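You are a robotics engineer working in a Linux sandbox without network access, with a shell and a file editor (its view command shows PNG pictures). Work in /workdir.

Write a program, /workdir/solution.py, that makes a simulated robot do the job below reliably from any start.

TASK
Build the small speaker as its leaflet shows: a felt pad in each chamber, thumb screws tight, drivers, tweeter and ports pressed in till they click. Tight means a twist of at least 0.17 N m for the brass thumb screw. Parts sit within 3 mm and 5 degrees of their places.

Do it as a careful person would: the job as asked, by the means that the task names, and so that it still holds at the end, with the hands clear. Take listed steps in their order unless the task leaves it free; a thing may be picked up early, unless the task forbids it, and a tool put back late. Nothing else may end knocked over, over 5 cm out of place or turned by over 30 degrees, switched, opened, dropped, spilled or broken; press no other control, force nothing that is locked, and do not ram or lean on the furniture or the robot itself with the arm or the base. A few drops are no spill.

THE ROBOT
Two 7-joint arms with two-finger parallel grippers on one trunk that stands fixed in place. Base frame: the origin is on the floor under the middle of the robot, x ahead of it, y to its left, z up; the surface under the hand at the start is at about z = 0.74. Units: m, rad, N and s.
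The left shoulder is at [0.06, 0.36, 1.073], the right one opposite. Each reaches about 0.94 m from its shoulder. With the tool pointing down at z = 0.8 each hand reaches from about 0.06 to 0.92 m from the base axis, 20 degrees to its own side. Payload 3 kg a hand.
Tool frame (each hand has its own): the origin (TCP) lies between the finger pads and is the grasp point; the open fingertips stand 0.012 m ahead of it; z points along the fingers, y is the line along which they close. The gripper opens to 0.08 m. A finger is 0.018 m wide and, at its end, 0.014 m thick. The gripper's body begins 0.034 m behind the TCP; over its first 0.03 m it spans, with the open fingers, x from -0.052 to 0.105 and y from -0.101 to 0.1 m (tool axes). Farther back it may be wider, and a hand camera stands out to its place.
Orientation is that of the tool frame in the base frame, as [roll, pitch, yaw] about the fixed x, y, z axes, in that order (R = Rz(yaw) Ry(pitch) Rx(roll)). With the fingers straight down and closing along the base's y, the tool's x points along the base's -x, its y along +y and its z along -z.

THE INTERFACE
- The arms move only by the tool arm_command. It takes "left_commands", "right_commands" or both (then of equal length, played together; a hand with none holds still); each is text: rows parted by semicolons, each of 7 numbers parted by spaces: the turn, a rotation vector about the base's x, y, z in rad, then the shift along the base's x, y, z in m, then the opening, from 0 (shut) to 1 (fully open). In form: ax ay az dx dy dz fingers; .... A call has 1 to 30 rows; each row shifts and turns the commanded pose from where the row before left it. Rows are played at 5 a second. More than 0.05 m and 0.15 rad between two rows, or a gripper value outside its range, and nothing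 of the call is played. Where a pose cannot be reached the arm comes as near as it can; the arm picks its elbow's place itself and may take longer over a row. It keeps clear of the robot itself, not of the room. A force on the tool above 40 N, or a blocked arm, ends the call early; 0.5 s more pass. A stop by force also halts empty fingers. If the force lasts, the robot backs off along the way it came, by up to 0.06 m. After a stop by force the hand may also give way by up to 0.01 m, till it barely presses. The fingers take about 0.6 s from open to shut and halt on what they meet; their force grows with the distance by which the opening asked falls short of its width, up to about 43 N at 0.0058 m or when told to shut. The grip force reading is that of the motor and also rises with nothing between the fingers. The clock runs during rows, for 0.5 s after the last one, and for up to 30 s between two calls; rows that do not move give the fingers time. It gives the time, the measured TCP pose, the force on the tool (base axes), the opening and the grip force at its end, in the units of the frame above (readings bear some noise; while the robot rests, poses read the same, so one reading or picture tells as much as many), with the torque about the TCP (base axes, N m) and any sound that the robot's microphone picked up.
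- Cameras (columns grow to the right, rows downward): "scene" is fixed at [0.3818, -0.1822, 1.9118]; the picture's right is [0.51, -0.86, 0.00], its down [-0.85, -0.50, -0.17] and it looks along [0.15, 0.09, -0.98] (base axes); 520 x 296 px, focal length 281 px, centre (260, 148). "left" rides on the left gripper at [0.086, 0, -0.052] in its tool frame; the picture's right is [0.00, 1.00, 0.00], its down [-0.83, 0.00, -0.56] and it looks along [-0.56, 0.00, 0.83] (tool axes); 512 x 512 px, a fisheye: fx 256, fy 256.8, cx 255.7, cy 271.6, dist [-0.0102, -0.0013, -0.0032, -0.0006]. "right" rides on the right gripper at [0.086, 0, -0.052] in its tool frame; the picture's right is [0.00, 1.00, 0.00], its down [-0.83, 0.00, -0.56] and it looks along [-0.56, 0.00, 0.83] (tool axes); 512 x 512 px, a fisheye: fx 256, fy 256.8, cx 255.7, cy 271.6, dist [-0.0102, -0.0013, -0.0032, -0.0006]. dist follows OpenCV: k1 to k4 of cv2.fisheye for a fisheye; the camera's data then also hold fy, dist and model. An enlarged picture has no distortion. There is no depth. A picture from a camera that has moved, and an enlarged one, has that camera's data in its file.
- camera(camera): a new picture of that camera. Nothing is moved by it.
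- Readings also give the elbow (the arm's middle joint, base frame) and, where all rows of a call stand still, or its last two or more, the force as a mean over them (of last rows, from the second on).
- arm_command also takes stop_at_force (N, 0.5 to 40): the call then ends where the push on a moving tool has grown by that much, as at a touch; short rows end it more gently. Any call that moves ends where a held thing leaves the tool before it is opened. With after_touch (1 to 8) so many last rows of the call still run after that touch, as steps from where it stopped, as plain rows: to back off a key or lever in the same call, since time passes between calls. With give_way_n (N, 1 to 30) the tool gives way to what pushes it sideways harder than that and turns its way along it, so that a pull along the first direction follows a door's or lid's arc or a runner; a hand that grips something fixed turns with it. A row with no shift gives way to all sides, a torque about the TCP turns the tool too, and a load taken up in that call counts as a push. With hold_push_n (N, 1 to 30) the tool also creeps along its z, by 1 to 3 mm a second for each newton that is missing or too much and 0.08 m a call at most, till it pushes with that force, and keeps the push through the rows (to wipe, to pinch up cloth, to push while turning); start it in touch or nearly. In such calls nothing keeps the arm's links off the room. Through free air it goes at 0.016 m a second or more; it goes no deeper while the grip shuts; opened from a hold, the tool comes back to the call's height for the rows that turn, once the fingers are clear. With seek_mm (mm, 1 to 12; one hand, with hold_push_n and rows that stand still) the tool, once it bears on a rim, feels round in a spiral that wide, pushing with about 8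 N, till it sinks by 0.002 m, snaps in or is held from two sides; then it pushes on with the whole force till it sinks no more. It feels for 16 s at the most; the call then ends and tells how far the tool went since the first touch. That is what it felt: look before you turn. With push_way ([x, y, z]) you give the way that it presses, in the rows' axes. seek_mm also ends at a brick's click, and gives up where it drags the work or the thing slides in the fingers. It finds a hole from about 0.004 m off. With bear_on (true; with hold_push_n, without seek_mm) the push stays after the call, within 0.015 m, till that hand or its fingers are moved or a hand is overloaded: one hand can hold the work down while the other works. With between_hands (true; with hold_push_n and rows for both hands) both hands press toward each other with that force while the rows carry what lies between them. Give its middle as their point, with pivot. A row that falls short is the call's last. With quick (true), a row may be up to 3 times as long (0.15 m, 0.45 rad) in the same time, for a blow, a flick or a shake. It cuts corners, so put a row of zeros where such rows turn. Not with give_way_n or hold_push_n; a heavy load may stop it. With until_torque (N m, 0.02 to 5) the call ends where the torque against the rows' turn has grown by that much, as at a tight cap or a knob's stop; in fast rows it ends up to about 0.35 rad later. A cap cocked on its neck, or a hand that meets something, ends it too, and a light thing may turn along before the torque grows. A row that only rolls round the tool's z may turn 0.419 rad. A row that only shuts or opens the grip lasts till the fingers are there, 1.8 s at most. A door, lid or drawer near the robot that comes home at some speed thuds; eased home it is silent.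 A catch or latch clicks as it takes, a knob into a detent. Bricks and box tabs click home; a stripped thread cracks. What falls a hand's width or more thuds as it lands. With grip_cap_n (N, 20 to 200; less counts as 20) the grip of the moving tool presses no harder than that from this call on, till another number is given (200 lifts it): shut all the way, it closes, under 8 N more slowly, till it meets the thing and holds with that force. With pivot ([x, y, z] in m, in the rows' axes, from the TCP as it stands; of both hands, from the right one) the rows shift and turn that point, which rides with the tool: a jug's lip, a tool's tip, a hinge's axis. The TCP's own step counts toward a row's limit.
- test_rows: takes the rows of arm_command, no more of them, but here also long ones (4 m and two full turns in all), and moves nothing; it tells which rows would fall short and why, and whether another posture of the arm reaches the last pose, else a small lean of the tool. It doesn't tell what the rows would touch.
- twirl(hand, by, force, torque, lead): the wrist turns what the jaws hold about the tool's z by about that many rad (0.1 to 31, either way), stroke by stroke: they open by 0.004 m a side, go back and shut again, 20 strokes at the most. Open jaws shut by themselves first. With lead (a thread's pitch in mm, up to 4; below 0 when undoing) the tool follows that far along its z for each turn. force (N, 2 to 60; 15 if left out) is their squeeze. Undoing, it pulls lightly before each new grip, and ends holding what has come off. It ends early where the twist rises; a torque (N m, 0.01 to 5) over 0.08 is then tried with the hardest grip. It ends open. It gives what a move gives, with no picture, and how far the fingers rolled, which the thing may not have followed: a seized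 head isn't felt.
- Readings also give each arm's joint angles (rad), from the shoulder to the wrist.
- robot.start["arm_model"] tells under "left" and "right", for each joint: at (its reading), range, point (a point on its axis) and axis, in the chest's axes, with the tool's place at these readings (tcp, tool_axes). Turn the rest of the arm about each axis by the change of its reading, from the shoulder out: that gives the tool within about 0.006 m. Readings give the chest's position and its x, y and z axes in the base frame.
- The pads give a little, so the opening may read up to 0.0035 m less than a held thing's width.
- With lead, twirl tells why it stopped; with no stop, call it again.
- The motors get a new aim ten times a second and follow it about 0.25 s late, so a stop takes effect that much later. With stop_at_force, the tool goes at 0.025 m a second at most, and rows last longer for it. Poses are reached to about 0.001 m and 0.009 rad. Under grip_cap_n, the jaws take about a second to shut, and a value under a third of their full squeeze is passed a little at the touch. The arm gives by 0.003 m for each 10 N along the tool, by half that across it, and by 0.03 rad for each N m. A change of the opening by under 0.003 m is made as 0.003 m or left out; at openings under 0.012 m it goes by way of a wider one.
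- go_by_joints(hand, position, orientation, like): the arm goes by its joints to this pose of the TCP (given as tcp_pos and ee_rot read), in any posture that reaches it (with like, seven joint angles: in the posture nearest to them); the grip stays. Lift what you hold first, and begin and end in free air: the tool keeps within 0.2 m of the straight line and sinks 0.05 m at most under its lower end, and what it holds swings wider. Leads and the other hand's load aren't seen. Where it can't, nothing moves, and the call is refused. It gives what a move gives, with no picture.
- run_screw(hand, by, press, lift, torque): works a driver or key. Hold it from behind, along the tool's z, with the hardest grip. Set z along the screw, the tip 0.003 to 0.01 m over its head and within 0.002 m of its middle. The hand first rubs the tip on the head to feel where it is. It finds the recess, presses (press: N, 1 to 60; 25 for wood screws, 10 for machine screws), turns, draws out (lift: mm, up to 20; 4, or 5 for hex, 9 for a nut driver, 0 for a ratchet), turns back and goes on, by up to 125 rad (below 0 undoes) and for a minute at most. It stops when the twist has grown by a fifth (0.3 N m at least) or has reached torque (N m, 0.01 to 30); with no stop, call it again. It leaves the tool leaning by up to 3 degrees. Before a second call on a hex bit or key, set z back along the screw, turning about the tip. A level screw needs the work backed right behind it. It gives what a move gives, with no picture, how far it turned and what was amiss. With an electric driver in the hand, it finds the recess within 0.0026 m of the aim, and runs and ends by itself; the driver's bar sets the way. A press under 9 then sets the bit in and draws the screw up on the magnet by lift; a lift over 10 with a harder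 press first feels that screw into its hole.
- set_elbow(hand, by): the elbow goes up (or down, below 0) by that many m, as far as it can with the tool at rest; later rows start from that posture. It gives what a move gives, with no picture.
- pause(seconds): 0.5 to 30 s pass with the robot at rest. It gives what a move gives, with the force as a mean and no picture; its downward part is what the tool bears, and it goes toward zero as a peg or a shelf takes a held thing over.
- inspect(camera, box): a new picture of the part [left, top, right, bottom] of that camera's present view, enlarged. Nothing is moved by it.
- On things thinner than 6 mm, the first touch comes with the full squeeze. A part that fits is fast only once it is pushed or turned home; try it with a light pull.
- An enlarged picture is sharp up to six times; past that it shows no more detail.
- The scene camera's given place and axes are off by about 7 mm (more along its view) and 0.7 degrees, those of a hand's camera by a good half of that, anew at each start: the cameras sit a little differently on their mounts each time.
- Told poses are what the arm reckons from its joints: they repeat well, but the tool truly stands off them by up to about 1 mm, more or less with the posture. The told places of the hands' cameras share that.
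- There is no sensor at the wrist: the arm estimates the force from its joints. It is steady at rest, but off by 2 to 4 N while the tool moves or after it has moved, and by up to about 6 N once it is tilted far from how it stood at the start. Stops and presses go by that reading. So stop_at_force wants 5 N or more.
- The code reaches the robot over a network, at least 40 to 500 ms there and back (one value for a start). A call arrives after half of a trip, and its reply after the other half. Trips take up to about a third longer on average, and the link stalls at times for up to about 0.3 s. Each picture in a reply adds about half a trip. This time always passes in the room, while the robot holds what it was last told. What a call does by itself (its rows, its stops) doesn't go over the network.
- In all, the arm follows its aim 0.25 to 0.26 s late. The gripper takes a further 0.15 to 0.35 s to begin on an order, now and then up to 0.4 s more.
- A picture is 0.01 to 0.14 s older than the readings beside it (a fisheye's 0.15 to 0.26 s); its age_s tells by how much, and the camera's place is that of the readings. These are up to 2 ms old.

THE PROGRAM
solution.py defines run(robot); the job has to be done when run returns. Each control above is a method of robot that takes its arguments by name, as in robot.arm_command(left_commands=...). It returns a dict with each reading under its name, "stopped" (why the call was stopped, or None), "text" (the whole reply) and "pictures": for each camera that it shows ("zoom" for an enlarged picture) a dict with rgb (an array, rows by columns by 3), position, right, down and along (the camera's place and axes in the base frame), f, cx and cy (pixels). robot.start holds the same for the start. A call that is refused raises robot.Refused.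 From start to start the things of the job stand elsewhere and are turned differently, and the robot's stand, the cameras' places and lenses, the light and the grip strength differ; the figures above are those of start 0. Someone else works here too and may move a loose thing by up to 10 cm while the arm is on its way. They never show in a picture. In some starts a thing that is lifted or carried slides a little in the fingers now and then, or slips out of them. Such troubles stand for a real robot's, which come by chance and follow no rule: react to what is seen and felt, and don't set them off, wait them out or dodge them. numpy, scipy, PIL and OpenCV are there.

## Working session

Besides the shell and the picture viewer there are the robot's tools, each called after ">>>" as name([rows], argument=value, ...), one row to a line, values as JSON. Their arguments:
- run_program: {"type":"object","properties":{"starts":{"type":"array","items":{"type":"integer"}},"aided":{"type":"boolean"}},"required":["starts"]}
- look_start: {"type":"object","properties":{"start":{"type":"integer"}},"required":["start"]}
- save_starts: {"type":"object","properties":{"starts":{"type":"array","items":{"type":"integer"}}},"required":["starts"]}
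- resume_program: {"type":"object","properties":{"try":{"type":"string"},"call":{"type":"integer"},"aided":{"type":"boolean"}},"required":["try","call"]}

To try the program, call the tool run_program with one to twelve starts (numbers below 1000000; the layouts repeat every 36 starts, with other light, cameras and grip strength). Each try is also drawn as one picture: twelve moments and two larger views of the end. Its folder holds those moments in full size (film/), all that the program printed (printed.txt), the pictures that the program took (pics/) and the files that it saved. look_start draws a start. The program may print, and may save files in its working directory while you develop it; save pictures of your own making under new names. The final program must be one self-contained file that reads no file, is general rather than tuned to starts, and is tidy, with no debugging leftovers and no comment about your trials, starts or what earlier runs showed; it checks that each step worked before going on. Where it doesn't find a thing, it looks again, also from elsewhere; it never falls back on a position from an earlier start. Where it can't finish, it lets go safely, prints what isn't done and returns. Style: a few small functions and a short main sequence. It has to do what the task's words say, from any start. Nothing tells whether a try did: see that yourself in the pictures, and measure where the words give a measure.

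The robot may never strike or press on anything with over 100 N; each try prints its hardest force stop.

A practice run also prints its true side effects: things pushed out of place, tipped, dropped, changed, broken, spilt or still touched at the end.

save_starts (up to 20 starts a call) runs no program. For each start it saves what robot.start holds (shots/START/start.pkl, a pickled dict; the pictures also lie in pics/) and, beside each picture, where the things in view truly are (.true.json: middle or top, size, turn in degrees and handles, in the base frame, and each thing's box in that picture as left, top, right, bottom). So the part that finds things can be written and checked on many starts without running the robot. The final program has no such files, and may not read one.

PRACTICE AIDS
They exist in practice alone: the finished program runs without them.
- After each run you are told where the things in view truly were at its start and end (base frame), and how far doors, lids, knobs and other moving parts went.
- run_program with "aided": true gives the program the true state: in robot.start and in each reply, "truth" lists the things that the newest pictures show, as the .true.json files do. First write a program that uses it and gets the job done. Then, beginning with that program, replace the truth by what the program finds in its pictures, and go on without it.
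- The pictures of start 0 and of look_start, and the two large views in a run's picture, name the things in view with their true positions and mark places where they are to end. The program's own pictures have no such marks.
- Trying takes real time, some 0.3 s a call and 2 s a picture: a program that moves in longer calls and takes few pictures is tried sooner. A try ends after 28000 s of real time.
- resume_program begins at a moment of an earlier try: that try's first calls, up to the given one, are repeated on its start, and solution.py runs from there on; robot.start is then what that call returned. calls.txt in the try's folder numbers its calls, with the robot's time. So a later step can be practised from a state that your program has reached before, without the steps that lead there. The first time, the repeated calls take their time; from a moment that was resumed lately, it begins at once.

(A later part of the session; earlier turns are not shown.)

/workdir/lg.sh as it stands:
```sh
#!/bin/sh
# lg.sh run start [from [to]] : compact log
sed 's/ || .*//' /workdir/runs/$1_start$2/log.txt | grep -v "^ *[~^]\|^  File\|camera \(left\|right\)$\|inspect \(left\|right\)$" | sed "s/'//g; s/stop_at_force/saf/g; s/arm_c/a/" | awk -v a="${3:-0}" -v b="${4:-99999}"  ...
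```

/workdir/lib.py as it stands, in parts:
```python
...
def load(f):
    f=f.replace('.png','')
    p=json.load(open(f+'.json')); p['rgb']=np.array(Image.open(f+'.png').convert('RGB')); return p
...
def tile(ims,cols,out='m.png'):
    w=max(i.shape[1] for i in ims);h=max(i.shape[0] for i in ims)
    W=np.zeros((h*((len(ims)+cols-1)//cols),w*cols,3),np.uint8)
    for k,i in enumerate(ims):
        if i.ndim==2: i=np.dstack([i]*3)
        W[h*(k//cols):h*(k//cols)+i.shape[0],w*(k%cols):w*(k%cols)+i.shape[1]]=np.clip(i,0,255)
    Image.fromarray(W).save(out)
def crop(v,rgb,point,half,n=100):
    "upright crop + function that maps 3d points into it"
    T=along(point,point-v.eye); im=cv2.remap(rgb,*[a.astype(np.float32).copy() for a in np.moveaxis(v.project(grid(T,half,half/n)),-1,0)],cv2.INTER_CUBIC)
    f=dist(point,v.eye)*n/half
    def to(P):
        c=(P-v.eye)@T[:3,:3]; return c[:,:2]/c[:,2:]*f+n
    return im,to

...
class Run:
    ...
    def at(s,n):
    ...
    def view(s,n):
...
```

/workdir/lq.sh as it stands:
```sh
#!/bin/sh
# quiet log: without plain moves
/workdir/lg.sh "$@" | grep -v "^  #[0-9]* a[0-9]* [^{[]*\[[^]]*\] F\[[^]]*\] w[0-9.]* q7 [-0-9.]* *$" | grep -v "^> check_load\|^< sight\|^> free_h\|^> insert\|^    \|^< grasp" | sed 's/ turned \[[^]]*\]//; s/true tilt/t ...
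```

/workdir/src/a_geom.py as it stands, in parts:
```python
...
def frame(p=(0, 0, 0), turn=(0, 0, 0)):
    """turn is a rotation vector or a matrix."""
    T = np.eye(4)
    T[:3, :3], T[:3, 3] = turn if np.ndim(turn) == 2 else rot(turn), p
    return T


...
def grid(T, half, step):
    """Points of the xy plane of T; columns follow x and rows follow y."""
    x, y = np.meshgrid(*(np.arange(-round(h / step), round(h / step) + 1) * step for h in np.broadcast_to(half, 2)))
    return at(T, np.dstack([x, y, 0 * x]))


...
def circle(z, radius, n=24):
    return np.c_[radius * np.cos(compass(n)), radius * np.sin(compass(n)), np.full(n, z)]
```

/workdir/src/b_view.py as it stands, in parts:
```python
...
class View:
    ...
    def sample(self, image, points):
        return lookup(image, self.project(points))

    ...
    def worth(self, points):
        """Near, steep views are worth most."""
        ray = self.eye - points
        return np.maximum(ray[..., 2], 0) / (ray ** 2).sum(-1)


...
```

View /workdir/m.png

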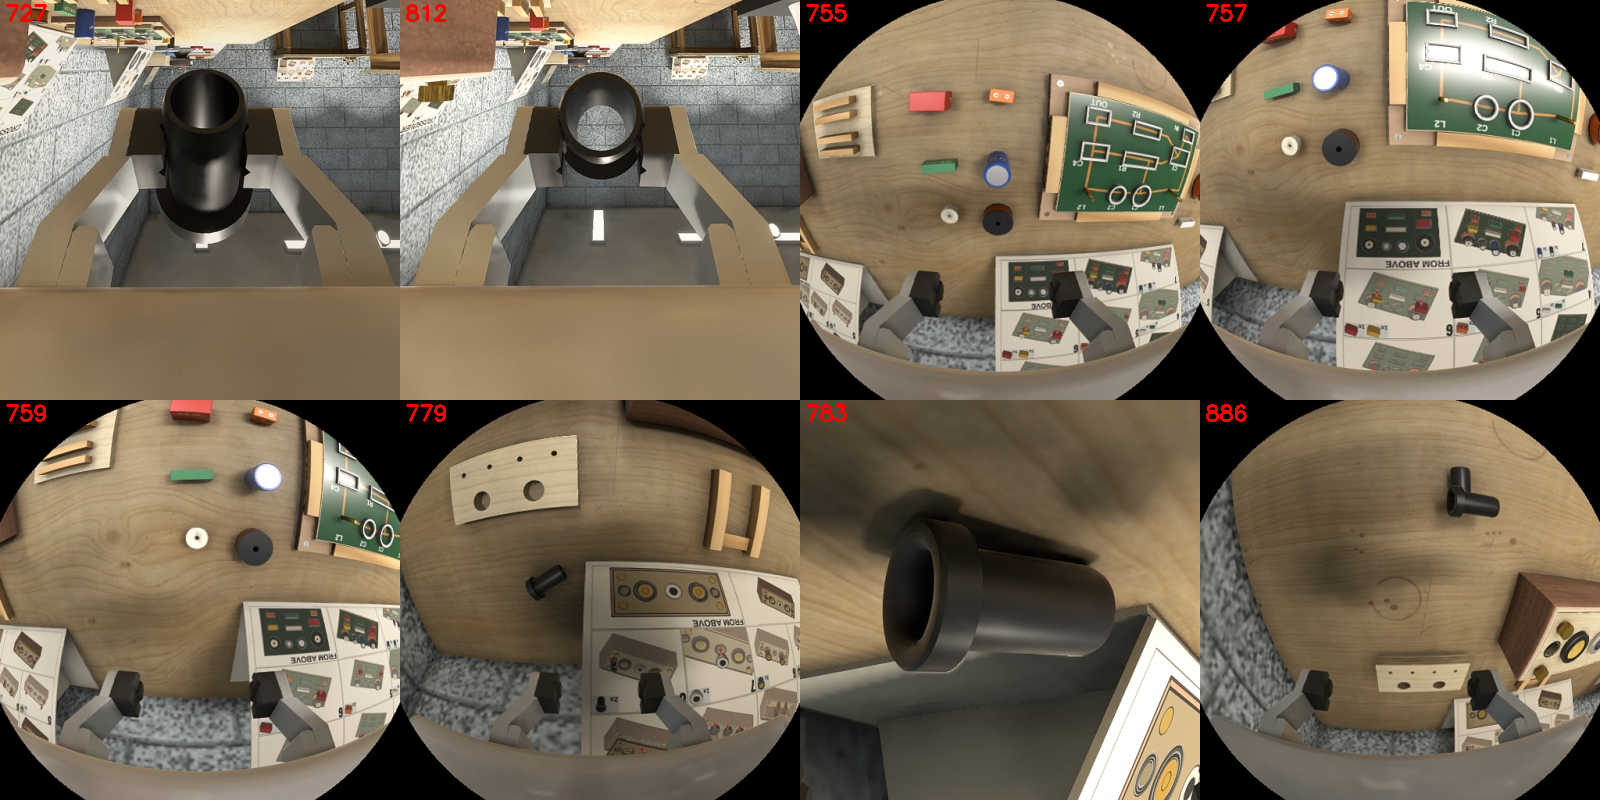

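```bash
cd /workdir && n=$(grep -m1 "===== tweeter" runs/021_start6/log.txt | awk '{print $NF}'); W=200 ./lq.sh 021 6 $n | grep -v "go_by\|^< search" | head -100
```

```text
  #606 a10 t2033.3 R p[0.3942,0.1053,0.8615] F[-1.1,2.1,3.7] w0.0497 q7 -1.171 {hold_push_n: 22} [heard: snap,hardest press of base,trunk or arm so far: 44 N,stopped in row 4 (right hand): the force o
< finished 0s True
> fetch ===== tweeter (1 to go) after call 606
  #607 a24 t2050.3 R p[0.5294,-0.385,0.9379] F[-1.2,1.0,1.8] w0.0499 q7 -0.058  [hardest press of base,trunk or arm so far: 44 N]
  #609 a10 t2053.5 R p[0.6395,-0.3551,0.9374] F[-0.4,1.2,1.1] w0.0499 q7 0.026  [hardest press of base,trunk or arm so far: 44 N]
  #611 a8 t2056.2 R p[0.6385,-0.4146,0.9376] F[-0.7,3.2,2.0] w0.0499 q7 -0.086  [hardest press of base,trunk or arm so far: 44 N]
< locate 14s [ 0.5442 -0.425   0.764 ] yaw 0.0 tilt 0 [err [-0.8 -0.  -1. ] tt 0 yaw 99.0]
< plan 0s right final True w 0.046 lean 0 cam 135
  #613 a13 t2062.4 R p[0.5433,-0.4247,0.8148] F[-1.3,2.0,2.3] w0.0658 q7 0.625  [hardest press of base,trunk or arm so far: 44 N]
  fit pick tweeter merit 0.94 moved [ 1.9 -1.5  0. ] [err [ 1.1 -1.5 -1. ] tt 0 yaw 99.0]
  #615 a2 t2064.0 R p[0.5451,-0.426,0.7895] F[-1.6,0.8,2.6] w0.0658 q7 0.614  [hardest press of base,trunk or arm so far: 44 N]
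  #616 a10 t2066.6 R p[0.5451,-0.4261,0.7645] F[-1.6,2.6,3.1] w0.0658 q7 0.607 {saf: 8} [hardest press of base,trunk or arm so far: 44 N]
  #617 a2 t2068.5 R p[0.545,-0.4262,0.7643] F[-1.9,2.7,2.9] w0.0444 q7 0.607  [hardest press of base,trunk or arm so far: 44 N]
  #618 a2 t2069.4 R p[0.5452,-0.4262,0.7941] F[-1.4,0.6,2.0] w0.0444 q7 0.614  [hardest press of base,trunk or arm so far: 44 N]
  #619 a25 t2075.3 R p[0.4421,0.053,0.8829] F[-0.5,0.9,1.1] w0.0444 q7 1.208  [hardest press of base,trunk or arm so far: 44 N]
  fit sight baffle merit 0.98 moved [ 0.6 -0.1  0.1] [err [-0.3  0.   0.1] tt 0 yaw -46.0]
  fit check_load tweeter merit 0.86 moved [ 2.9 -0.7  0.1] [err [ 5.9 -1.7 -1.3] tt 1 yaw 127.0]
  fit check_load tweeter merit 0.87 moved [-3.2  0.9  0.4] [err [ 5.4 -1.7 -1. ] tt 1 yaw 127.0]
< check_load 0s True held [-0.004   0.0007  0.0002] z [ 0.074 -0.004 -0.997] [err [ 5.9 -1.7 -1.3] tt 1 yaw 127.0]
  #622 a2 t2077.3 R p[0.4401,0.0543,0.8678] F[-1.7,0.6,1.2] w0.0444 q7 1.141  [hardest press of base,trunk or arm so far: 44 N]
  #623 a8 t2078.6 R p[0.4406,0.0535,0.8639] F[-1.7,2.0,1.9] w0.0444 q7 1.141 {saf: 8} [hardest press of base,trunk or arm so far: 44 N,stopped in row 4 (right hand): TOUCH]
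  #624 a2 t2088.9 R p[0.4479,0.0506,0.8532] F[-0.6,2.9,3.5] w0.0446 q7 1.098 {hold_push_n: 8,seek_mm: 4,push_way: [0,0,-1]} [the right tool went since the first touch: [0.007,-0.0031,-0.0105],hardest 
  #625 a2 t2090.2 R p[0.4479,0.0506,0.8532] F[-0.8,2.3,2.5] w0.0557 q7 1.098  [hardest press of base,trunk or arm so far: 44 N]
> finished [0.   0.   0.01]
  #626 a6 t2092.1 R p[0.445,0.0518,0.9121] F[-1.0,0.8,2.6] w0.0697 q7 1.159  [hardest press of base,trunk or arm so far: 44 N]
  fit sight baffle merit 0.87 moved [-0.5 -0.2 -0.4] [err [-0.7 -0.2 -0.4] tt 0 yaw -46.0]
  fit hover tweeter merit 0.48 moved [10.6 -2.4 -0. ] [err [ 9.8 -2.5 -6.4] tt 18 yaw 128.0]
  #629 a3 t2094.4 R p[0.4445,0.0518,0.962] F[-0.3,1.9,1.5] w0.0697 q7 1.129  [hardest press of base,trunk or arm so far: 44 N]
< finished 0s False
> fetch ===== tweeter (1 to go) after call 629
  #630 a24 t2100.0 R p[0.3197,-0.401,1.3003] F[-1.2,1.6,1.5] w0.0697 q7 0.049  [hardest press of base,trunk or arm so far: 44 N]
  #631 a20 t2104.6 L p[0.4369,0.0508,0.9891] F[1.4,2.4,0.1] w0.0329 q7 0.604  [hardest press of base,trunk or arm so far: 44 N]
  #633 a10 t2107.8 L p[0.547,0.1215,0.9883] F[1.2,1.2,0.3] w0.0329 q7 0.529  [hardest press of base,trunk or arm so far: 44 N]
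  #635 a11 t2111.3 L p[0.5475,-0.0188,0.9882] F[0.3,1.7,-0.8] w0.0329 q7 0.874  [hardest press of base,trunk or arm so far: 44 N]
< locate 3s [0.4482 0.0532 0.8536] yaw 0.0 tilt 0 [err [ 3.2  1.2 -2.4] tt 18 yaw 128.0]
< plan 1s left final True w 0.046 lean 0 cam 165
  #637 a10 t2117.1 L p[0.4476,0.0546,0.9044] F[1.1,-0.3,2.3] w0.066 q7 0.571  [hardest press of base,trunk or arm so far: 44 N]
  fit pick tweeter merit 0.46 moved [ 3.  -0.8  0. ] [err [ 6.2  0.5 -2.4] tt 18 yaw 128.0]
  #639 a2 t2118.5 L p[0.4509,0.0542,0.8794] F[1.6,0.8,-1.0] w0.066 q7 0.646  [hardest press of base,trunk or arm so far: 44 N]
  #640 a10 t2121.0 L p[0.4512,0.0541,0.8545] F[1.5,1.9,1.3] w0.066 q7 0.726 {saf: 8} [hardest press of base,trunk or arm so far: 44 N]
  #641 a2 t2122.9 L p[0.4509,0.0524,0.8552] F[-2.0,-2.1,4.1] w0.0449 q7 0.723  [hardest press of base,trunk or arm so far: 44 N]
  #642 a2 t2123.9 L p[0.4505,0.0536,0.884] F[0.8,0.5,0.2] w0.0449 q7 0.644  [hardest press of base,trunk or arm so far: 44 N]
  #643 a6 t2125.8 L p[0.4434,0.0533,0.8838] F[-0.1,0.7,0.1] w0.0449 q7 0.618  [hardest press of base,trunk or arm so far: 44 N]
  fit sight baffle merit 0.88 moved [0.9 3.8 0.1] [err [0.2 1.7 0.1] tt 0 yaw -46.0]
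  fit check_load tweeter merit 0.50 moved [1.3 0.4 0. ] [err [ 6.  -0.1 -1.8] tt 16 yaw 126.0]
  fit check_load tweeter merit 0.50 moved [ 5.1 -1.5  3. ] [err [10.4 -2.3 -4.7] tt 16 yaw 126.0]
  fit check_load tweeter merit 0.53 moved [2.9 0.8 0. ] [err [ 6.9  0.4 -1.8] tt 16 yaw 126.0]
< check_load 0s True held [-0.0014  0.0009  0.0016] z [-0.002 -0.001 -1.   ] [err [ 6.  -0.1 -1.8] tt 16 yaw 126.0]
  #646 a2 t2127.7 L p[0.4434,0.0558,0.8694] F[-0.4,0.3,2.1] w0.0449 q7 0.653  [hardest press of base,trunk or arm so far: 44 N]
  #647 a8 t2129.0 L p[0.4434,0.0555,0.8654] F[-0.7,2.5,2.7] w0.0449 q7 0.665 {saf: 8} [hardest press of base,trunk or arm so far: 44 N,stopped in row 4 (left hand): TOUCH]
  #648 a2 t2145.9 L p[0.448,0.0526,0.8522] F[-0.1,1.5,0.4] w0.0446 q7 0.686 {hold_push_n: 8,seek_mm: 4,push_way: [0,0,-1]} [the left tool went since the first touch: [0.0045,-0.0031,-0.013],hardest pr
  #649 a2 t2147.3 L p[0.448,0.0526,0.8523] F[0.5,1.1,0.1] w0.0557 q7 0.684  [hardest press of base,trunk or arm so far: 44 N]
> finished [0.   0.   0.01]
  #650 a6 t2149.1 L p[0.4453,0.0556,0.9123] F[2.9,2.2,2.1] w0.0697 q7 0.531  [hardest press of base,trunk or arm so far: 44 N]
  fit sight baffle merit 0.76 moved [-1.3 -0.2 -0.7] [err [-0.1  2.4 -0.7] tt 0 yaw -46.0]
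  fit hover tweeter merit 0.96 moved [ 0.8 -0.3 -0. ] [err [0.7 3.1 0.3] tt 0 yaw 127.0]
  #653 a3 t2151.7 L p[0.4448,0.055,0.8812] F[0.5,1.8,2.5] w0.0281 q7 0.63  [hardest press of base,trunk or arm so far: 44 N]
  #654 a11 t2154.0 L p[0.4445,0.0548,0.8626] F[2.0,1.1,0.9] w0.0281 q7 0.682 {saf: 6} [hardest press of base,trunk or arm so far: 44 N,stopped in row 9 (left hand): TOUCH]
  #655 a10 t2156.6 L p[0.4447,0.0547,0.8625] F[-0.4,2.9,10.4] w0.0281 q7 0.682 {hold_push_n: 12} [hardest press of base,trunk or arm so far: 44 N]
  #656 a10 t2159.2 L p[0.4443,0.0549,0.8613] F[-7.5,4.7,22.2] w0.0278 q7 0.684 {hold_push_n: 22} [heard: snap,hardest press of base,trunk or arm so far: 44 N]
< finished 0s True
> fetch ===== port (2 to go) after call 656
  #657 a30 t2172.2 L p[0.336,0.3792,1.2633] F[1.3,0.0,0.8] w0.0281 q7 -0.25  [hardest press of base,trunk or arm so far: 44 N]
  #658 a5 t2173.8 L p[0.3201,0.3998,1.2925] F[-1.7,1.3,-0.8] w0.0281 q7 -0.278  [hardest press of base,trunk or arm so far: 44 N]
  #659 a2 t2174.8 L p[0.32,0.3998,1.3004] F[1.3,2.4,0.7] w0.0281 q7 -0.276  [hardest press of base,trunk or arm so far: 44 N]
  #660 a21 t2179.6 R p[0.5291,-0.3335,0.9385] F[-0.9,0.2,2.6] w0.0697 q7 0.058  [hardest press of base,trunk or arm so far: 44 N]
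  #662 a10 t2182.8 R p[0.6392,-0.2633,0.9385] F[-1.5,0.8,1.1] w0.0697 q7 0.12  [hardest press of base,trunk or arm so far: 44 N]
  #664 a11 t2186.2 R p[0.6393,-0.4034,0.9387] F[-1.0,2.2,0.9] w0.0697 q7 -0.138  [hardest press of base,trunk or arm so far: 44 N]
< locate 8s [ 0.55   -0.3079  0.7578] yaw 17.9 tilt 83 [err [-0.5 -0.4 -0.3] tt 83 yaw -103.0]
< plan 0s right final False w 0.024 lean 8 cam -105 meet [0.66  0.16  0.876] giver lean 45 cam -90 taker lean 45 cam 69
  #666 a19 t2192.8 R p[0.5434,-0.3482,0.8082] F[0.5,1.4,2.7] w0.0437 q7 -1.581  [hardest press of base,trunk or arm so far: 44 N]
  fit pick port merit 0.74 moved [-2.4 -5.1  0. ] [err [-0.5 -6.  -0.3] tt 83 yaw -103.0]
  #668 a2 t2194.2 R p[0.5438,-0.3504,0.7835] F[0.5,1.6,1.5] w0.0437 q7 -1.681  [hardest press of base,trunk or arm so far: 44 N]
  #669 a10 t2196.8 R p[0.5432,-0.3468,0.7581] F[-0.1,1.5,3.9] w0.0437 q7 -1.689 {saf: 8} [hardest press of base,trunk or arm so far: 44 N]
  #670 a2 t2198.1 R p[0.5431,-0.3468,0.7581] F[0.0,1.6,3.8] w0.0228 q7 -1.689  [hardest press of base,trunk or arm so far: 44 N]
  #671 a2 t2199.1 R p[0.5432,-0.3465,0.7879] F[0.0,2.0,1.3] w0.0228 q7 -1.665  [hardest press of base,trunk or arm so far: 44 N]
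> hand_over 
  #672 a27 t2205.2 R p[0.6609,0.132,0.8564] F[2.5,4.2,4.2] w0.0225 q7 -1.644  [hardest press of base,trunk or arm so far: 44 N]
  fit check_load port merit 0.75 moved [ -2.7 -32.6  -4.6] [err [ -3.6 -35.5 -11.2] tt 50 yaw -112.0]
  fit check_load port merit 0.76 moved [ -2.6 -38.5  -9.9] [err [ -3.5 -37.4 -12. ] tt 50 yaw -112.0]
< check_load 0s True held [-0.0074  0.0035 -0.0152] z [-0.987 -0.001 -0.159] [err [ -3.6 -35.5 -11.2] tt 50 yaw -112.0]
  #674 a24 t2211.8 L p[0.6581,0.163,0.922] F[0.0,1.2,-0.7] w0.0541 q7 -2.22  [hardest press of base,trunk or arm so far: 44 N]
  #675 a3 t2213.0 L p[0.6589,0.14,0.891] F[-2.4,1.5,2.2] w0.0538 q7 -2.238  [hardest press of base,trunk or arm so far: 44 N]
  #676 a8 t2214.5 L p[0.6592,0.137,0.8867] F[1.3,2.2,-0.5] w0.0541 q7 -2.241 {saf: 8} [hardest press of base,trunk or arm so far: 44 N,stopped in row 5 (left hand): TOUCH (hand on the other arm)]
  #677 a1 t2215.3 R p[0.6623,0.1288,0.8525] F[2.0,3.1,3.6] w0.0225 q7 -1.649  [hardest press of base,trunk or arm so far: 44 N]
  #678 a2 t2217.1 L p[0.6583,0.1368,0.8866] F[-0.6,0.9,-1.9] w0.0 q7 -2.229  [hardest press of base,trunk or arm so far: 44 N]
  #679 a2 t2218.6 L p[0.6582,0.1369,0.8865] F[-0.6,1.1,-2.2] w0.0536 q7 -2.229  [hardest press of base,trunk or arm so far: 44 N]
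!! grasp: the grip on the port failed
  #680 a3 t2219.8 L p[0.6583,0.1667,0.9267] F[-0.7,-1.6,-0.6] w0.0536 q7 -2.208  [hardest press of base,trunk or arm so far: 44 N]
> lay_down 
  #681 a24 t2225.4 L p[0.3203,0.4002,1.2996] F[0.6,2.0,-0.8] w0.0536 q7 -0.262  [hardest press of base,trunk or arm so far: 44 N]
  #682 a27 t2231.5 R p[0.4596,-0.2404,0.7724] F[-0.9,2.3,2.0] w0.0225 q7 -1.295  [hardest press of base,trunk or arm so far: 44 N]
  #683 a9 t2233.0 R p[0.4597,-0.2402,0.7643] F[0.1,1.2,2.2] w0.0225 q7 -1.295 {saf: 6} [hardest press of base,trunk or arm so far: 44 N,stopped in row 5 (right hand): TOUCH]
  #684 a2 t2234.4 R p[0.4597,-0.2401,0.7643] F[0.1,1.6,1.8] w0.0437 q7 -1.295  [hardest press of base,trunk or arm so far: 44 N]
  #685 a3 t2235.5 R p[0.4597,-0.2403,0.8145] F[-0.5,2.3,1.2] w0.0437 q7 -1.281  [hardest press of base,trunk or arm so far: 44 N]
> fetch ===== port (2 to go) after call 685
  #686 a30 t2242.3 R p[0.3197,-0.4011,1.3008] F[-1.6,2.0,0.6] w0.0437 q7 -0.15  [hardest press of base,trunk or arm so far: 44 N]
  #687 a21 t2247.2 L p[0.6429,0.112,0.9984] F[1.5,1.7,0.5] w0.0536 q7 0.564  [hardest press of base,trunk or arm so far: 44 N]
  #689 a10 t2250.3 L p[0.7528,0.1826,0.9985] F[0.7,-0.2,-1.9] w0.0536 q7 0.419  [hardest press of base,trunk or arm so far: 44 N]
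  #691 a11 t2253.7 L p[0.7525,0.0422,0.9988] F[-1.2,1.6,0.2] w0.0536 q7 0.576  [hardest press of base,trunk or arm so far: 44 N]
```

```bash
cd /workdir && grep -n -m3 -B4 "hardest press" runs/021_start6/log.txt | cut -c1-420; grep -l "hardest press" runs/02*/log.txt; python3 - <<'E'
import pickle
t=pickle.load(open('/workdir/runs/021_start13/truths.pkl','rb'))
print([x for x in t[727] if 'port' in x['name']])
print([x for x in t[812] if 'port' in x['name']])
E
grep -n -B3 -A3 REFUSED runs/021_start6/log.txt runs/021_start13/log.txt | cut -c1-330
```

```text
601-> fetch ===== thumb screw (3 to go) after call 388
602-  #389 arm_c3 t1134.2 R p[0.4519,-0.2144,0.8808] F[0.3,3.3,1.4] w0.0317 q7 1.686   || [0.794, 0.344, -0.707, 2.295, -2.306, -0.576, 1.686] || rot[3.103, 0.251, -2.267] g0.1 M[-0.31, 0.0, -0.21]
603-  #390 go_by t1135.0 R p[0.452,-0.2142,0.8804] F[0.4,3.0,1.2] w0.0317 q7 1.686   || [0.796, 0.344, -0.707, 2.295, -2.307, -0.578, 1.686] || rot[3.103, 0.25, -2.267] g0.0 M[-0.31, 0.0, -0.19]
604-  #391 go_by t1135.8 R p[0.452,-0.2142,0.8804] F[0.4,2.9,1.2] w0.0317 q7 1.686   || [0.796, 0.344, -0.707, 2.295, -2.307, -0.578, 1.686] || rot[3.103, 0.25, -2.267] g0.1 M[-0.3, -0.01, -0.19]
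605:  #392 go_by t1138.7 R p[0.5635,-0.2524,1.0378] F[0.6,3.0,1.4] w0.0317 q7 1.087  ['the right forearm leant on something,up to 106 N','hardest press of base,trunk or arm so far: 44 N','stopped (right hand): the arm was blocked (forearm on something outside)'] || [1.145, -0.298, -1.079, 2.489, -1.922, 0.147, 1.087] || rot[-2.576, 0.656, -2.201] g0.0 M[-0.1, 0.23, -0.19]
606:  #393 go_by t1142.3 R p[0.4517,-0.2146,0.8799] F[0.3,2.8,2.0] w0.0317 q7 -0.778  ['hardest press of base,trunk or arm so far: 44 N'] || [1.63, -0.12, -1.306, 2.789, 0.223, 0.192, -0.778] || rot[3.11, 0.251, -2.267] g0.0 M[-0.36, 0.02, -0.04]
607:  #394 go_by t1145.3 R p[0.4521,-0.2144,0.8806] F[2.1,1.8,2.8] w0.0317 q7 -1.058  ['hardest press of base,trunk or arm so far: 44 N'] || [0.463, -0.031, -0.065, 2.756, 0.609, 0.258, -1.058] || rot[3.099, 0.248, -2.271] g0.1 M[-0.21, 0.12, -0.06]
runs/021_start6/log.txt
[{'name': 'port tube', 'centre': [0.86, -0.273, 0.755], 'size': [0.034, 0.034, 0.051], 'yaw': 38.0, 'tilt': 83, 'foot_top_z': [0.728, 0.782]}, {'name': 'port tube', 'centre': [0.419, 0.103, 0.859], 'size': [0.034, 0.034, 0.051], 'yaw': -52.0, 'tilt': 45, 'foot_top_z': [0.824, 0.893]}]
[{'name': 'port tube', 'centre': [0.778, -0.232, 0.754], 'size': [0.034, 0.034, 0.051], 'yaw': -152.0, 'tilt': 83, 'foot_top_z': [0.727, 0.781]}, {'name': 'port tube', 'centre': [0.421, 0.006, 0.851], 'size': [0.034, 0.034, 0.051], 'yaw': -48.0, 'tilt': 74, 'foot_top_z': [0.824, 0.878]}]
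runs/021_start6/log.txt-586-  #378 arm_c26 t1120.5 R p[0.4592,-0.2052,0.8308] F[0.0,1.9,0.3] w0.0207 q7 1.285   || [0.785, 0.457, -0.696, 2.351, -1.988, -0.497, 1.285] || rot[-3.115, 0.257, -2.164] g25.7 M[-0.2, -0.07, 0.06]
runs/021_start6/log.txt-587-  #379 go_by t1121.5 R p[0.4589,-0.2039,0.8305] F[-0.4,2.0,1.3] w0.0207 q7 1.398   || [0.801, 0.494, -0.721, 2.321, -1.993, -0.562, 1.398] || rot[3.103, 0.25, -2.269] g25.4 M[-0.33, -0.01, 0.04]
runs/021_start6/log.txt-588-  #380 go_by t1122.2 R p[0.459,-0.2038,0.8305] F[-0.5,1.7,1.1] w0.0207 q7 1.398   || [0.801, 0.494, -0.721, 2.321, -1.993, -0.562, 1.398] || rot[3.105, 0.25, -2.267] g26.5 M[-0.29, -0.02, 0.03]
runs/021_start6/log.txt:589:  #381 go_by_joints {} REFUSED it found no way there; nothing moved
runs/021_start6/log.txt-590-!! lay_down: the right arm refused: it found no way there; nothing moved
runs/021_start6/log.txt-591-> free_hands 
runs/021_start6/log.txt-592-> lay_down 
runs/021_start6/log.txt-593-  #382 arm_c2 t1123.7 R p[0.4589,-0.2036,0.8307] F[0.1,1.7,2.0] w0.0207 q7 1.424   || [0.761, 0.478, -0.675, 2.316, -2.028, -0.543, 1.424] || rot[3.105, 0.25, -2.267] g25.9 M[-0.37, 0.05, 0.02]
runs/021_start6/log.txt-594-  #383 go_by t1124.5 R p[0.4589,-0.2037,0.8306] F[0.1,1.5,1.9] w0.0207 q7 1.424   || [0.761, 0.478, -0.675, 2.316, -2.028, -0.543, 1.424] || rot[3.105, 0.25, -2.267] g25.7 M[-0.34, 0.04, 0.02]
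runs/021_start6/log.txt-595-  #384 go_by t1125.2 R p[0.4589,-0.2037,0.8306] F[0.1,1.6,1.9] w0.0207 q7 1.424   || [0.761, 0.478, -0.675, 2.316, -2.028, -0.543, 1.424] || rot[3.105, 0.25, -2.267] g26.1 M[-0.35, 0.04, 0.03]
runs/021_start6/log.txt:596:  #385 go_by_joints {} REFUSED it found no way there; nothing moved
runs/021_start6/log.txt-597-!! lay_down: the right arm refused: it found no way there; nothing moved
runs/021_start6/log.txt-598-  #386 arm_c30 t1130.3 R p[0.4587,-0.2037,0.7719] F[0.4,1.6,3.7] w0.0207 q7 1.11 {'stop_at_force': 6} ['stopped in row 22 (right hand): TOUCH'] || [0.51, 0.562, -0.424, 2.356, -1.773, -0.422, 1.11] || rot[3.105, 0.25, -2.267] g25.8 M[-0.14, 0.12, 0.09]
runs/021_start6/log.txt-599-  #387 arm_c2 t1131.7 R p[0.4587,-0.2037,0.7719] F[0.1,1.4,3.3] w0.0317 q7 1.11   || [0.51, 0.562, -0.424, 2.356, -1.773, -0.422, 1.11] || rot[3.105, 0.25, -2.267] g0.1 M[-0.13, 0.12, 0.09]
--
runs/021_start13/log.txt-506-> lay_down 
runs/021_start13/log.txt-507-  #335 arm_c30 t1055.8 R p[0.4634,-0.2118,0.8436] F[-0.2,-1.1,2.4] w0.0036 q7 -1.77   || [1.105, 0.264, -0.599, 2.466, 2.641, 0.044, -1.77] || rot[2.834, 0.412, 2.77] g23.7 M[0.16, -0.01, 0.13]
runs/021_start13/log.txt-508-  #336 arm_c17 t1059.8 R p[0.4492,0.0692,0.8224] F[-0.3,-0.4,3.1] w0.0036 q7 -2.824   || [1.026, 0.721, 0.079, 1.806, 2.096, -0.541, -2.824] || rot[-2.628, 0.021, -1.477] g24.2 M[0.06, 0.02, 0.16]
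runs/021_start13/log.txt:509:  #337 go_by_joints {} REFUSED it found no way there; nothing moved
runs/021_start13/log.txt-510-!! lay_down: the right arm refused: it found no way there; nothing moved
runs/021_start13/log.txt-511-> free_hands 
runs/021_start13/log.txt-512-> lay_down 
runs/021_start13/log.txt-513-  #338 arm_c3 t1061.7 R p[0.449,0.0693,0.8225] F[-0.2,-0.4,3.2] w0.0036 q7 -2.824   || [1.028, 0.721, 0.079, 1.806, 2.096, -0.541, -2.824] || rot[-2.628, 0.021, -1.477] g24.0 M[0.06, 0.02, 0.17]
runs/021_start13/log.txt:514:  #339 go_by_joints {} REFUSED it found no way there; nothing moved
runs/021_start13/log.txt-515-!! lay_down: the right arm refused: it found no way there; nothing moved
runs/021_start13/log.txt-516-  #340 arm_c29 t1066.9 R p[0.4484,0.0704,0.7668] F[-0.3,-1.0,-0.1] w0.0036 q7 -2.653 {'stop_at_force': 6} ['stopped in row 22 (right hand): TOUCH'] || [1.107, 0.833, 0.002, 1.803, 1.983, -0.459, -2.653] || rot[-2.629, 0.021, -1.466] g23.6 M[-0.11, -0.16, 0.14]
runs/021_start13/log.txt-517-  #341 arm_c2 t1068.2 R p[0.4486,0.0701,0.7667] F[0.6,-1.5,-0.4] w0.0149 q7 -2.653   || [1.107, 0.833, 0.002, 1.803, 1.983, -0.459, -2.653] || rot[-2.629, 0.019, -1.466] g0.1 M[-0.03, -0.1, 0.13]
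```

```bash
cd /workdir && grep -n -B22 -A12 "fell short" runs/021_start7/log.txt | cut -c1-250 | sed 's/ || rot.*//' | tail -36; python3 - <<'E'
import pickle,numpy as np
np.set_printoptions(precision=3,suppress=True,linewidth=200)
s=pickle.load(open('/workdir/shots/0/start.pkl','rb'))['arm_model']['left']
for k in s: print(k,np.array(s[k]).tolist())
E
```

```text
197-> finished [ 0.     0.    -0.071]
198-  #129 arm_c14 t370.9 L p[0.4223,0.1131,0.9379] F[2.1,2.4,0.5] w0.0635 q7 0.7   || [1.29, -0.138, -0.705, 2.58, -0.14, 0.674, 0.7]
199-  #130 camera left
200-  #131 arm_c10 t374.1 L p[0.532,0.183,0.9381] F[0.9,0.6,-1.7] w0.0635 q7 0.265   || [1.246, 0.106, -0.887, 2.363, 0.127, 0.717, 0.265]
201-  #132 camera left
202-  #133 arm_c11 t377.8 L p[0.5317,0.0439,0.9379] F[1.5,-0.4,1.8] w0.0635 q7 0.386   || [1.314, 0.312, -0.744, 2.128, 0.295, 0.805, 0.386]
203-  #134 camera left
204-< finished 1s True
205-> fetch ===== felt pad (1 to go) after call 134
206-  #135 arm_c25 t384.4 L p[0.8431,0.3392,0.9381] F[2.0,1.8,2.5] w0.0635 q7 -0.166   || [0.339, 1.045, -0.63, 0.916, 0.555, 1.319, -0.166]
207-  #136 camera left
208-  #137 arm_c8 t387.3 L p[0.8334,0.4093,0.9383] F[2.3,0.6,0.1] w0.0635 q7 -0.269   || [0.278, 1.0, -0.63, 1.007, 0.543, 1.283, -0.269]
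209-  #138 camera left
210-  #139 arm_c22 t393.0 L p[0.8322,0.2693,0.9376] F[0.4,2.4,0.9] w0.0635 q7 -0.084   || [0.447, 1.011, -0.623, 0.983, 0.541, 1.292, -0.084]
211-  #140 camera left
212-< search 1s felt pad 0.91 [0.897 0.339 0.76 ] t0
213-< locate 2s [0.8974 0.3387 0.76  ] yaw 0.0 tilt 0 [err [3.4 0.7 0. ] true tilt 0 yaw -61.0]
214-< plan 0s left final True w 0.054 lean 20 cam 135
215-  #141 arm_c16 t399.2 L p[0.8827,0.3523,0.8025] F[0.9,2.7,0.8] w0.0734 q7 -1.166   || [0.148, 1.199, -0.325, 0.955, 0.733, 0.864, -1.166]
216-  #142 inspect left
217-  fit pick felt pad merit 0.69 moved [ 67.5 -33.4   0. ] turned [0. 0. 0.] [err [-8.1  7.3  0. ] true tilt 0 yaw -64.0]
218-  #143 arm_c4 t401.3 L p[0.9063,0.3395,0.7948] F[4.0,1.7,0.9] w0.0734 q7 -0.993  ['left hand out of reach,approached as far as the arm can: row 2 (row 2: the arm is stretched; short by 0.03 m and 0.0 rad)'] || [0.061, 1.477, -0.304, 0.449, 0.628,
219:!! fetch: the left arm fell short
220-> free_hands 
221-  #144 arm_c3 t402.6 L p[0.8934,0.3512,0.8421] F[3.3,4.2,1.8] w0.0734 q7 -1.098   || [0.11, 1.169, -0.272, 0.892, 0.628, 0.922, -1.098]
222-> fetch ===== felt pad (1 to go) after call 144
223-  #145 arm_c15 t406.5 L p[0.8423,0.339,0.9379] F[2.1,1.2,1.8] w0.0734 q7 -0.138   || [0.302, 1.007, -0.529, 0.948, 0.456, 1.281, -0.138]
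224-  #146 camera left
225-  #147 arm_c8 t409.4 L p[0.8322,0.4084,0.9377] F[2.5,2.5,1.4] w0.0734 q7 -0.255   || [0.258, 0.97, -0.571, 1.037, 0.487, 1.253, -0.255]
226-  #148 camera left
227-  #149 arm_c22 t415.2 L p[0.8328,0.2686,0.9375] F[0.2,2.1,1.3] w0.0734 q7 -0.058   || [0.41, 0.986, -0.538, 0.991, 0.461, 1.265, -0.058]
228-  #150 camera left
229-< search 1s felt pad 0.87 [0.977 0.299 0.76 ] t0 | 0.71 [0.971 0.3   0.767] t90
230-< locate 2s [0.9767 0.2985 0.76  ] yaw 0.0 tilt 0 [err [3.7 0.5 0. ] true tilt 0 yaw -64.0]
231-!! plan: no hand gets to the felt pad
at [0.25709, 0.20665, 0.08116, 1.70711, -0.0178, 1.22854, 0.34226]
range [[-2.86234, 2.86234], [-1.72788, 1.72788], [-2.86234, 2.86234], [0.10472, 3.03687], [-2.86234, 2.86234], [-0.57596, 3.12414], [-3.64774, 2.07694]]
point [[0.06, 0.36, 0.0], [0.06, 0.36, 0.0], [0.1227, 0.3435, 0.3093], [0.1988, 0.3166, 0.2924], [0.5661, 0.1872, 0.2412], [0.5661, 0.1872, 0.2412], [0.649, 0.1577, 0.1342]]
axis [[0.0, 0.0, -1.0], [0.2543, 0.9671, 0.0], [-0.1984, 0.0522, -0.9787], [0.3301, 0.9438, -0.0166], [-0.8873, 0.3163, 0.3356], [0.3358, 0.9419, 0.0002], [-0.0001, -0.0002, 1.0]]
slides [False, False, False, False, False, False, False]
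tcp [0.649, 0.1577, 0.0342]
tool_axes [[-1.0, 0.0003, -0.0001], [0.0003, 1.0, 0.0002], [0.0001, 0.0002, -1.0]]
```

```bash
cd /workdir && ls shots | tr '\n' ' '; ls shots/12 shots/12/pics; python3 - <<'E'
import glob,json,numpy as np
for s in range(18):
    T={}
    for f in glob.glob(f'/workdir/shots/{s}/pics/*.true.json'):
        d=json.load(open(f)); d=d if isinstance(d,list) else d.get('things',d)
        for t in d: T[t['name'],tuple(t['centre'])]=t
    L=[t for t in T.values() if t['name']=='speaker leaflet'][0]
    out=[]
    for t in T.values():
        if any(k in t['name'] for k in('thumb screw','port tube','cone driver','tweeter','felt','small baffle')):
            c=np.array(t['centre']); r=min(np.hypot(c[0]-.06,c[1]-y) for y in(.36,-.36))
            if r>0.77: out.append(f"{t['name'].split()[-1] if 'felt' not in t['name'] else 'felt'} r{r:.3f} dx{c[0]-L['centre'][0]:.3f} dy{c[1]-L['centre'][1]:.3f}")
    print(s,L['centre'][:2],'; '.join(out))
print(L)
print({t['name'] for t in T.values()})
E
```

```text
0 1 10 11 12 13 14 15 16 17 2 3 4 5 6 7 8 9 shots/12:
pics
start.pkl

shots/12/pics:
000_left.json
000_left.png
000_left.true.json
000_right.json
000_right.png
000_right.true.json
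000_scene.json
000_scene.png
000_scene.true.jsonTraceback (most recent call last):
  File "<stdin>", line 7, in <module>
IndexError: list index out of range
```

```bash
cd /workdir && cat > tr.py <<'E'
import glob,json,numpy as np
def things(s):
    T={}
    for f in glob.glob(f'/workdir/shots/{s}/pics/*.true.json'):
        d=json.load(open(f)); d=d if isinstance(d,list) else d.get('things',d)
        for t in d: T[t['name'],tuple(t['centre'])]=t
    return list(T.values())
if __name__=='__main__':
  for s in range(18):
    T=things(s); out=[]
    for t in T:
        if any(k in t['name'] for k in('thumb screw','port tube','cone driver','tweeter','felt','small baffle')):
            c=np.array(t['centre']); r=min(np.hypot(c[0]-.06,c[1]-y) for y in(.36,-.36))
            if r>0.77: out.append(f"{t['name'].split()[-1] if 'felt' not in t['name'] else 'felt'} r{r:.3f} {c[:2]}")
    print(s,[(t['name'][:9],t['centre'][:2]) for t in T if t['name'] in('small baffle','speaker leaflet')],'; '.join(out))
  print(sorted({t['name'] for s in range(18) for t in things(s)}))
E
python3 tr.py; python3 - <<'E'
import pickle,glob
S={}
for f in glob.glob('/workdir/runs/02*/state_*.pkl'):
    st=pickle.load(open(f,'rb'))
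    for t in st['truth']:
        if 'leaflet' in t['name'] or 'rest' in t['name'] or 'block' in t['name']: S.setdefault(f.split('/')[-2].split('start')[1],{})[t['name']]=(t['centre'],t['size'],t['tilt'])
for k,v in S.items(): print(k,{a[:9]:b[0][:2] for a,b in v.items()})
print(v)
E
```

```text
0 [('small baf', [0.801, -0.023])] felt r0.871 [0.931 0.337]; baffle r0.814 [ 0.801 -0.023]; tweeter r0.839 [ 0.899 -0.336]
1 [('small baf', [0.848, 0.047])] felt r0.793 [0.853 0.384]; felt r0.811 [0.866 0.266]; baffle r0.848 [0.848 0.047]; tube r0.819 [ 0.877 -0.416]
2 [('small baf', [0.705, 0.047])] tube r0.780 [ 0.831 -0.243]
3 [('small baf', [0.754, 0.03])] tube r0.815 [ 0.862 -0.214]
4 [('small baf', [0.75, 0.04])] felt r0.836 [0.895 0.315]
5 [('small baf', [0.728, 0.076])] screw r0.795 [ 0.843 -0.222]
6 [('small baf', [0.75, 0.04])] felt r0.809 [0.869 0.345]; tube r0.798 [ 0.848 -0.231]
7 [('small baf', [0.75, 0.04])] felt r0.834 [0.894 0.338]
8 [('small baf', [0.747, 0.0])] baffle r0.776 [0.747 0.   ]; screw r0.823 [ 0.882 -0.328]
9 [('small baf', [0.802, 0.069])] felt r0.853 [0.913 0.358]; baffle r0.797 [0.802 0.069]; screw r0.831 [ 0.891 -0.369]; screw r0.806 [ 0.83  -0.123]; driver r0.835 [ 0.887 -0.246]
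10 [('small baf', [0.741, -0.083])] felt r0.859 [0.908 0.222]; screw r0.799 [ 0.857 -0.413]
11 [('small baf', [0.73, 0.04])] tube r0.868 [ 0.917 -0.223]
12 [('small baf', [0.749, -0.001])] baffle r0.777 [ 0.749 -0.001]; tweeter r0.796 [ 0.856 -0.355]; tube r0.888 [ 0.938 -0.225]
13 [('small baf', [0.754, -0.009])] felt r0.789 [0.849 0.359]; baffle r0.778 [ 0.754 -0.009]; screw r0.787 [ 0.846 -0.396]; tube r0.805 [ 0.86  -0.273]
14 [('small baf', [0.75, 0.04])] screw r0.792 [ 0.839 -0.218]
15 [('small baf', [0.75, 0.04])] screw r0.820 [ 0.877 -0.285]
16 [('small baf', [0.755, -0.003])] baffle r0.781 [ 0.755 -0.003]
17 [('small baf', [0.728, 0.048])] tube r0.799 [ 0.854 -0.267]
['brass thumb screw', 'cone driver', 'dome tweeter', 'felt pad', 'port tube', 'small baffle', 'small speaker cabinet', 'window brace']
12 {'speaker l': [0.934, 0.04], 'fittings ': [0.72, -0.26], 'baffle re': [0.749, -0.001]}
9 {'fittings ': [0.77, -0.26], 'baffle re': [0.802, 0.069]}
3 {'baffle re': [0.754, 0.03]}
6 {'baffle re': [0.75, 0.04], 'fittings ': [0.72, -0.26]}
2 {'baffle re': [0.705, 0.047]}
13 {'baffle re': [0.754, -0.009], 'speaker l': [0.934, -0.01], 'fittings ': [0.72, -0.31], 'crossover': [0.878, 0.72]}
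0 {'baffle re': [0.801, -0.023], 'speaker l': [0.984, -0.01], 'fittings ': [0.77, -0.31], 'crossover': [0.928, 0.72]}
4 {'baffle re': [0.75, 0.04]}
{'baffle rest': ([0.75, 0.04, 0.751], [0.096, 0.11, 0.022], 0)}
```

```bash
cd /workdir && cat > t41.py <<'E'
from lib import *
ims=[]
for run,s,p in ((20,12,(0.938,-0.225,0.755)),(21,0,(0.931,0.337,0.75)),(21,1,(0.848,0.047,0.77)),(21,4,(0.895,0.315,0.75))):
    r=Run(run,s); b=r.at(60); p=np.array(p)
    V=[r.view(n) for n in sorted(r.files) if r.files[n][1]=='camera'][:40]
    V=sorted(V,key=lambda v:-v.worth(p)*v.sample(v.clear,grid(frame(p),0.02,0.01)).mean())
    for v in (V[0],V[2]):
        im,to=crop(v,v.rgb,p,0.14,190)
        for body in b.tall:
            for u in to(body[body[:,2]>body[:,2].min()+1e-4]): cv2.circle(im,tuple(u.round().astype(int).tolist()),1,(0,255,0),-1)
        ims.append(im)
    print(s,b.tall[0].min(0),np.vstack(b.tall[:40]).max(0),b.high)
tile(ims[::2]+ims[1::2],4)
E
python3 t41.py
```

```text
12 [ 0.84  -0.176  0.74 ] [1.0408 0.2494 1.02  ] [1.     0.5987]
0 [ 0.8891 -0.2218  0.74  ] [1.0899 0.2036 1.02  ] [1.     0.5541]
1 [ 0.9366 -0.1753  0.74  ] [1.1381 0.2487 1.02  ] [1.     0.5949]
4 [ 0.8363 -0.1721  0.74  ] [1.0365 0.2524 1.02  ] [1.     0.5992]
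```

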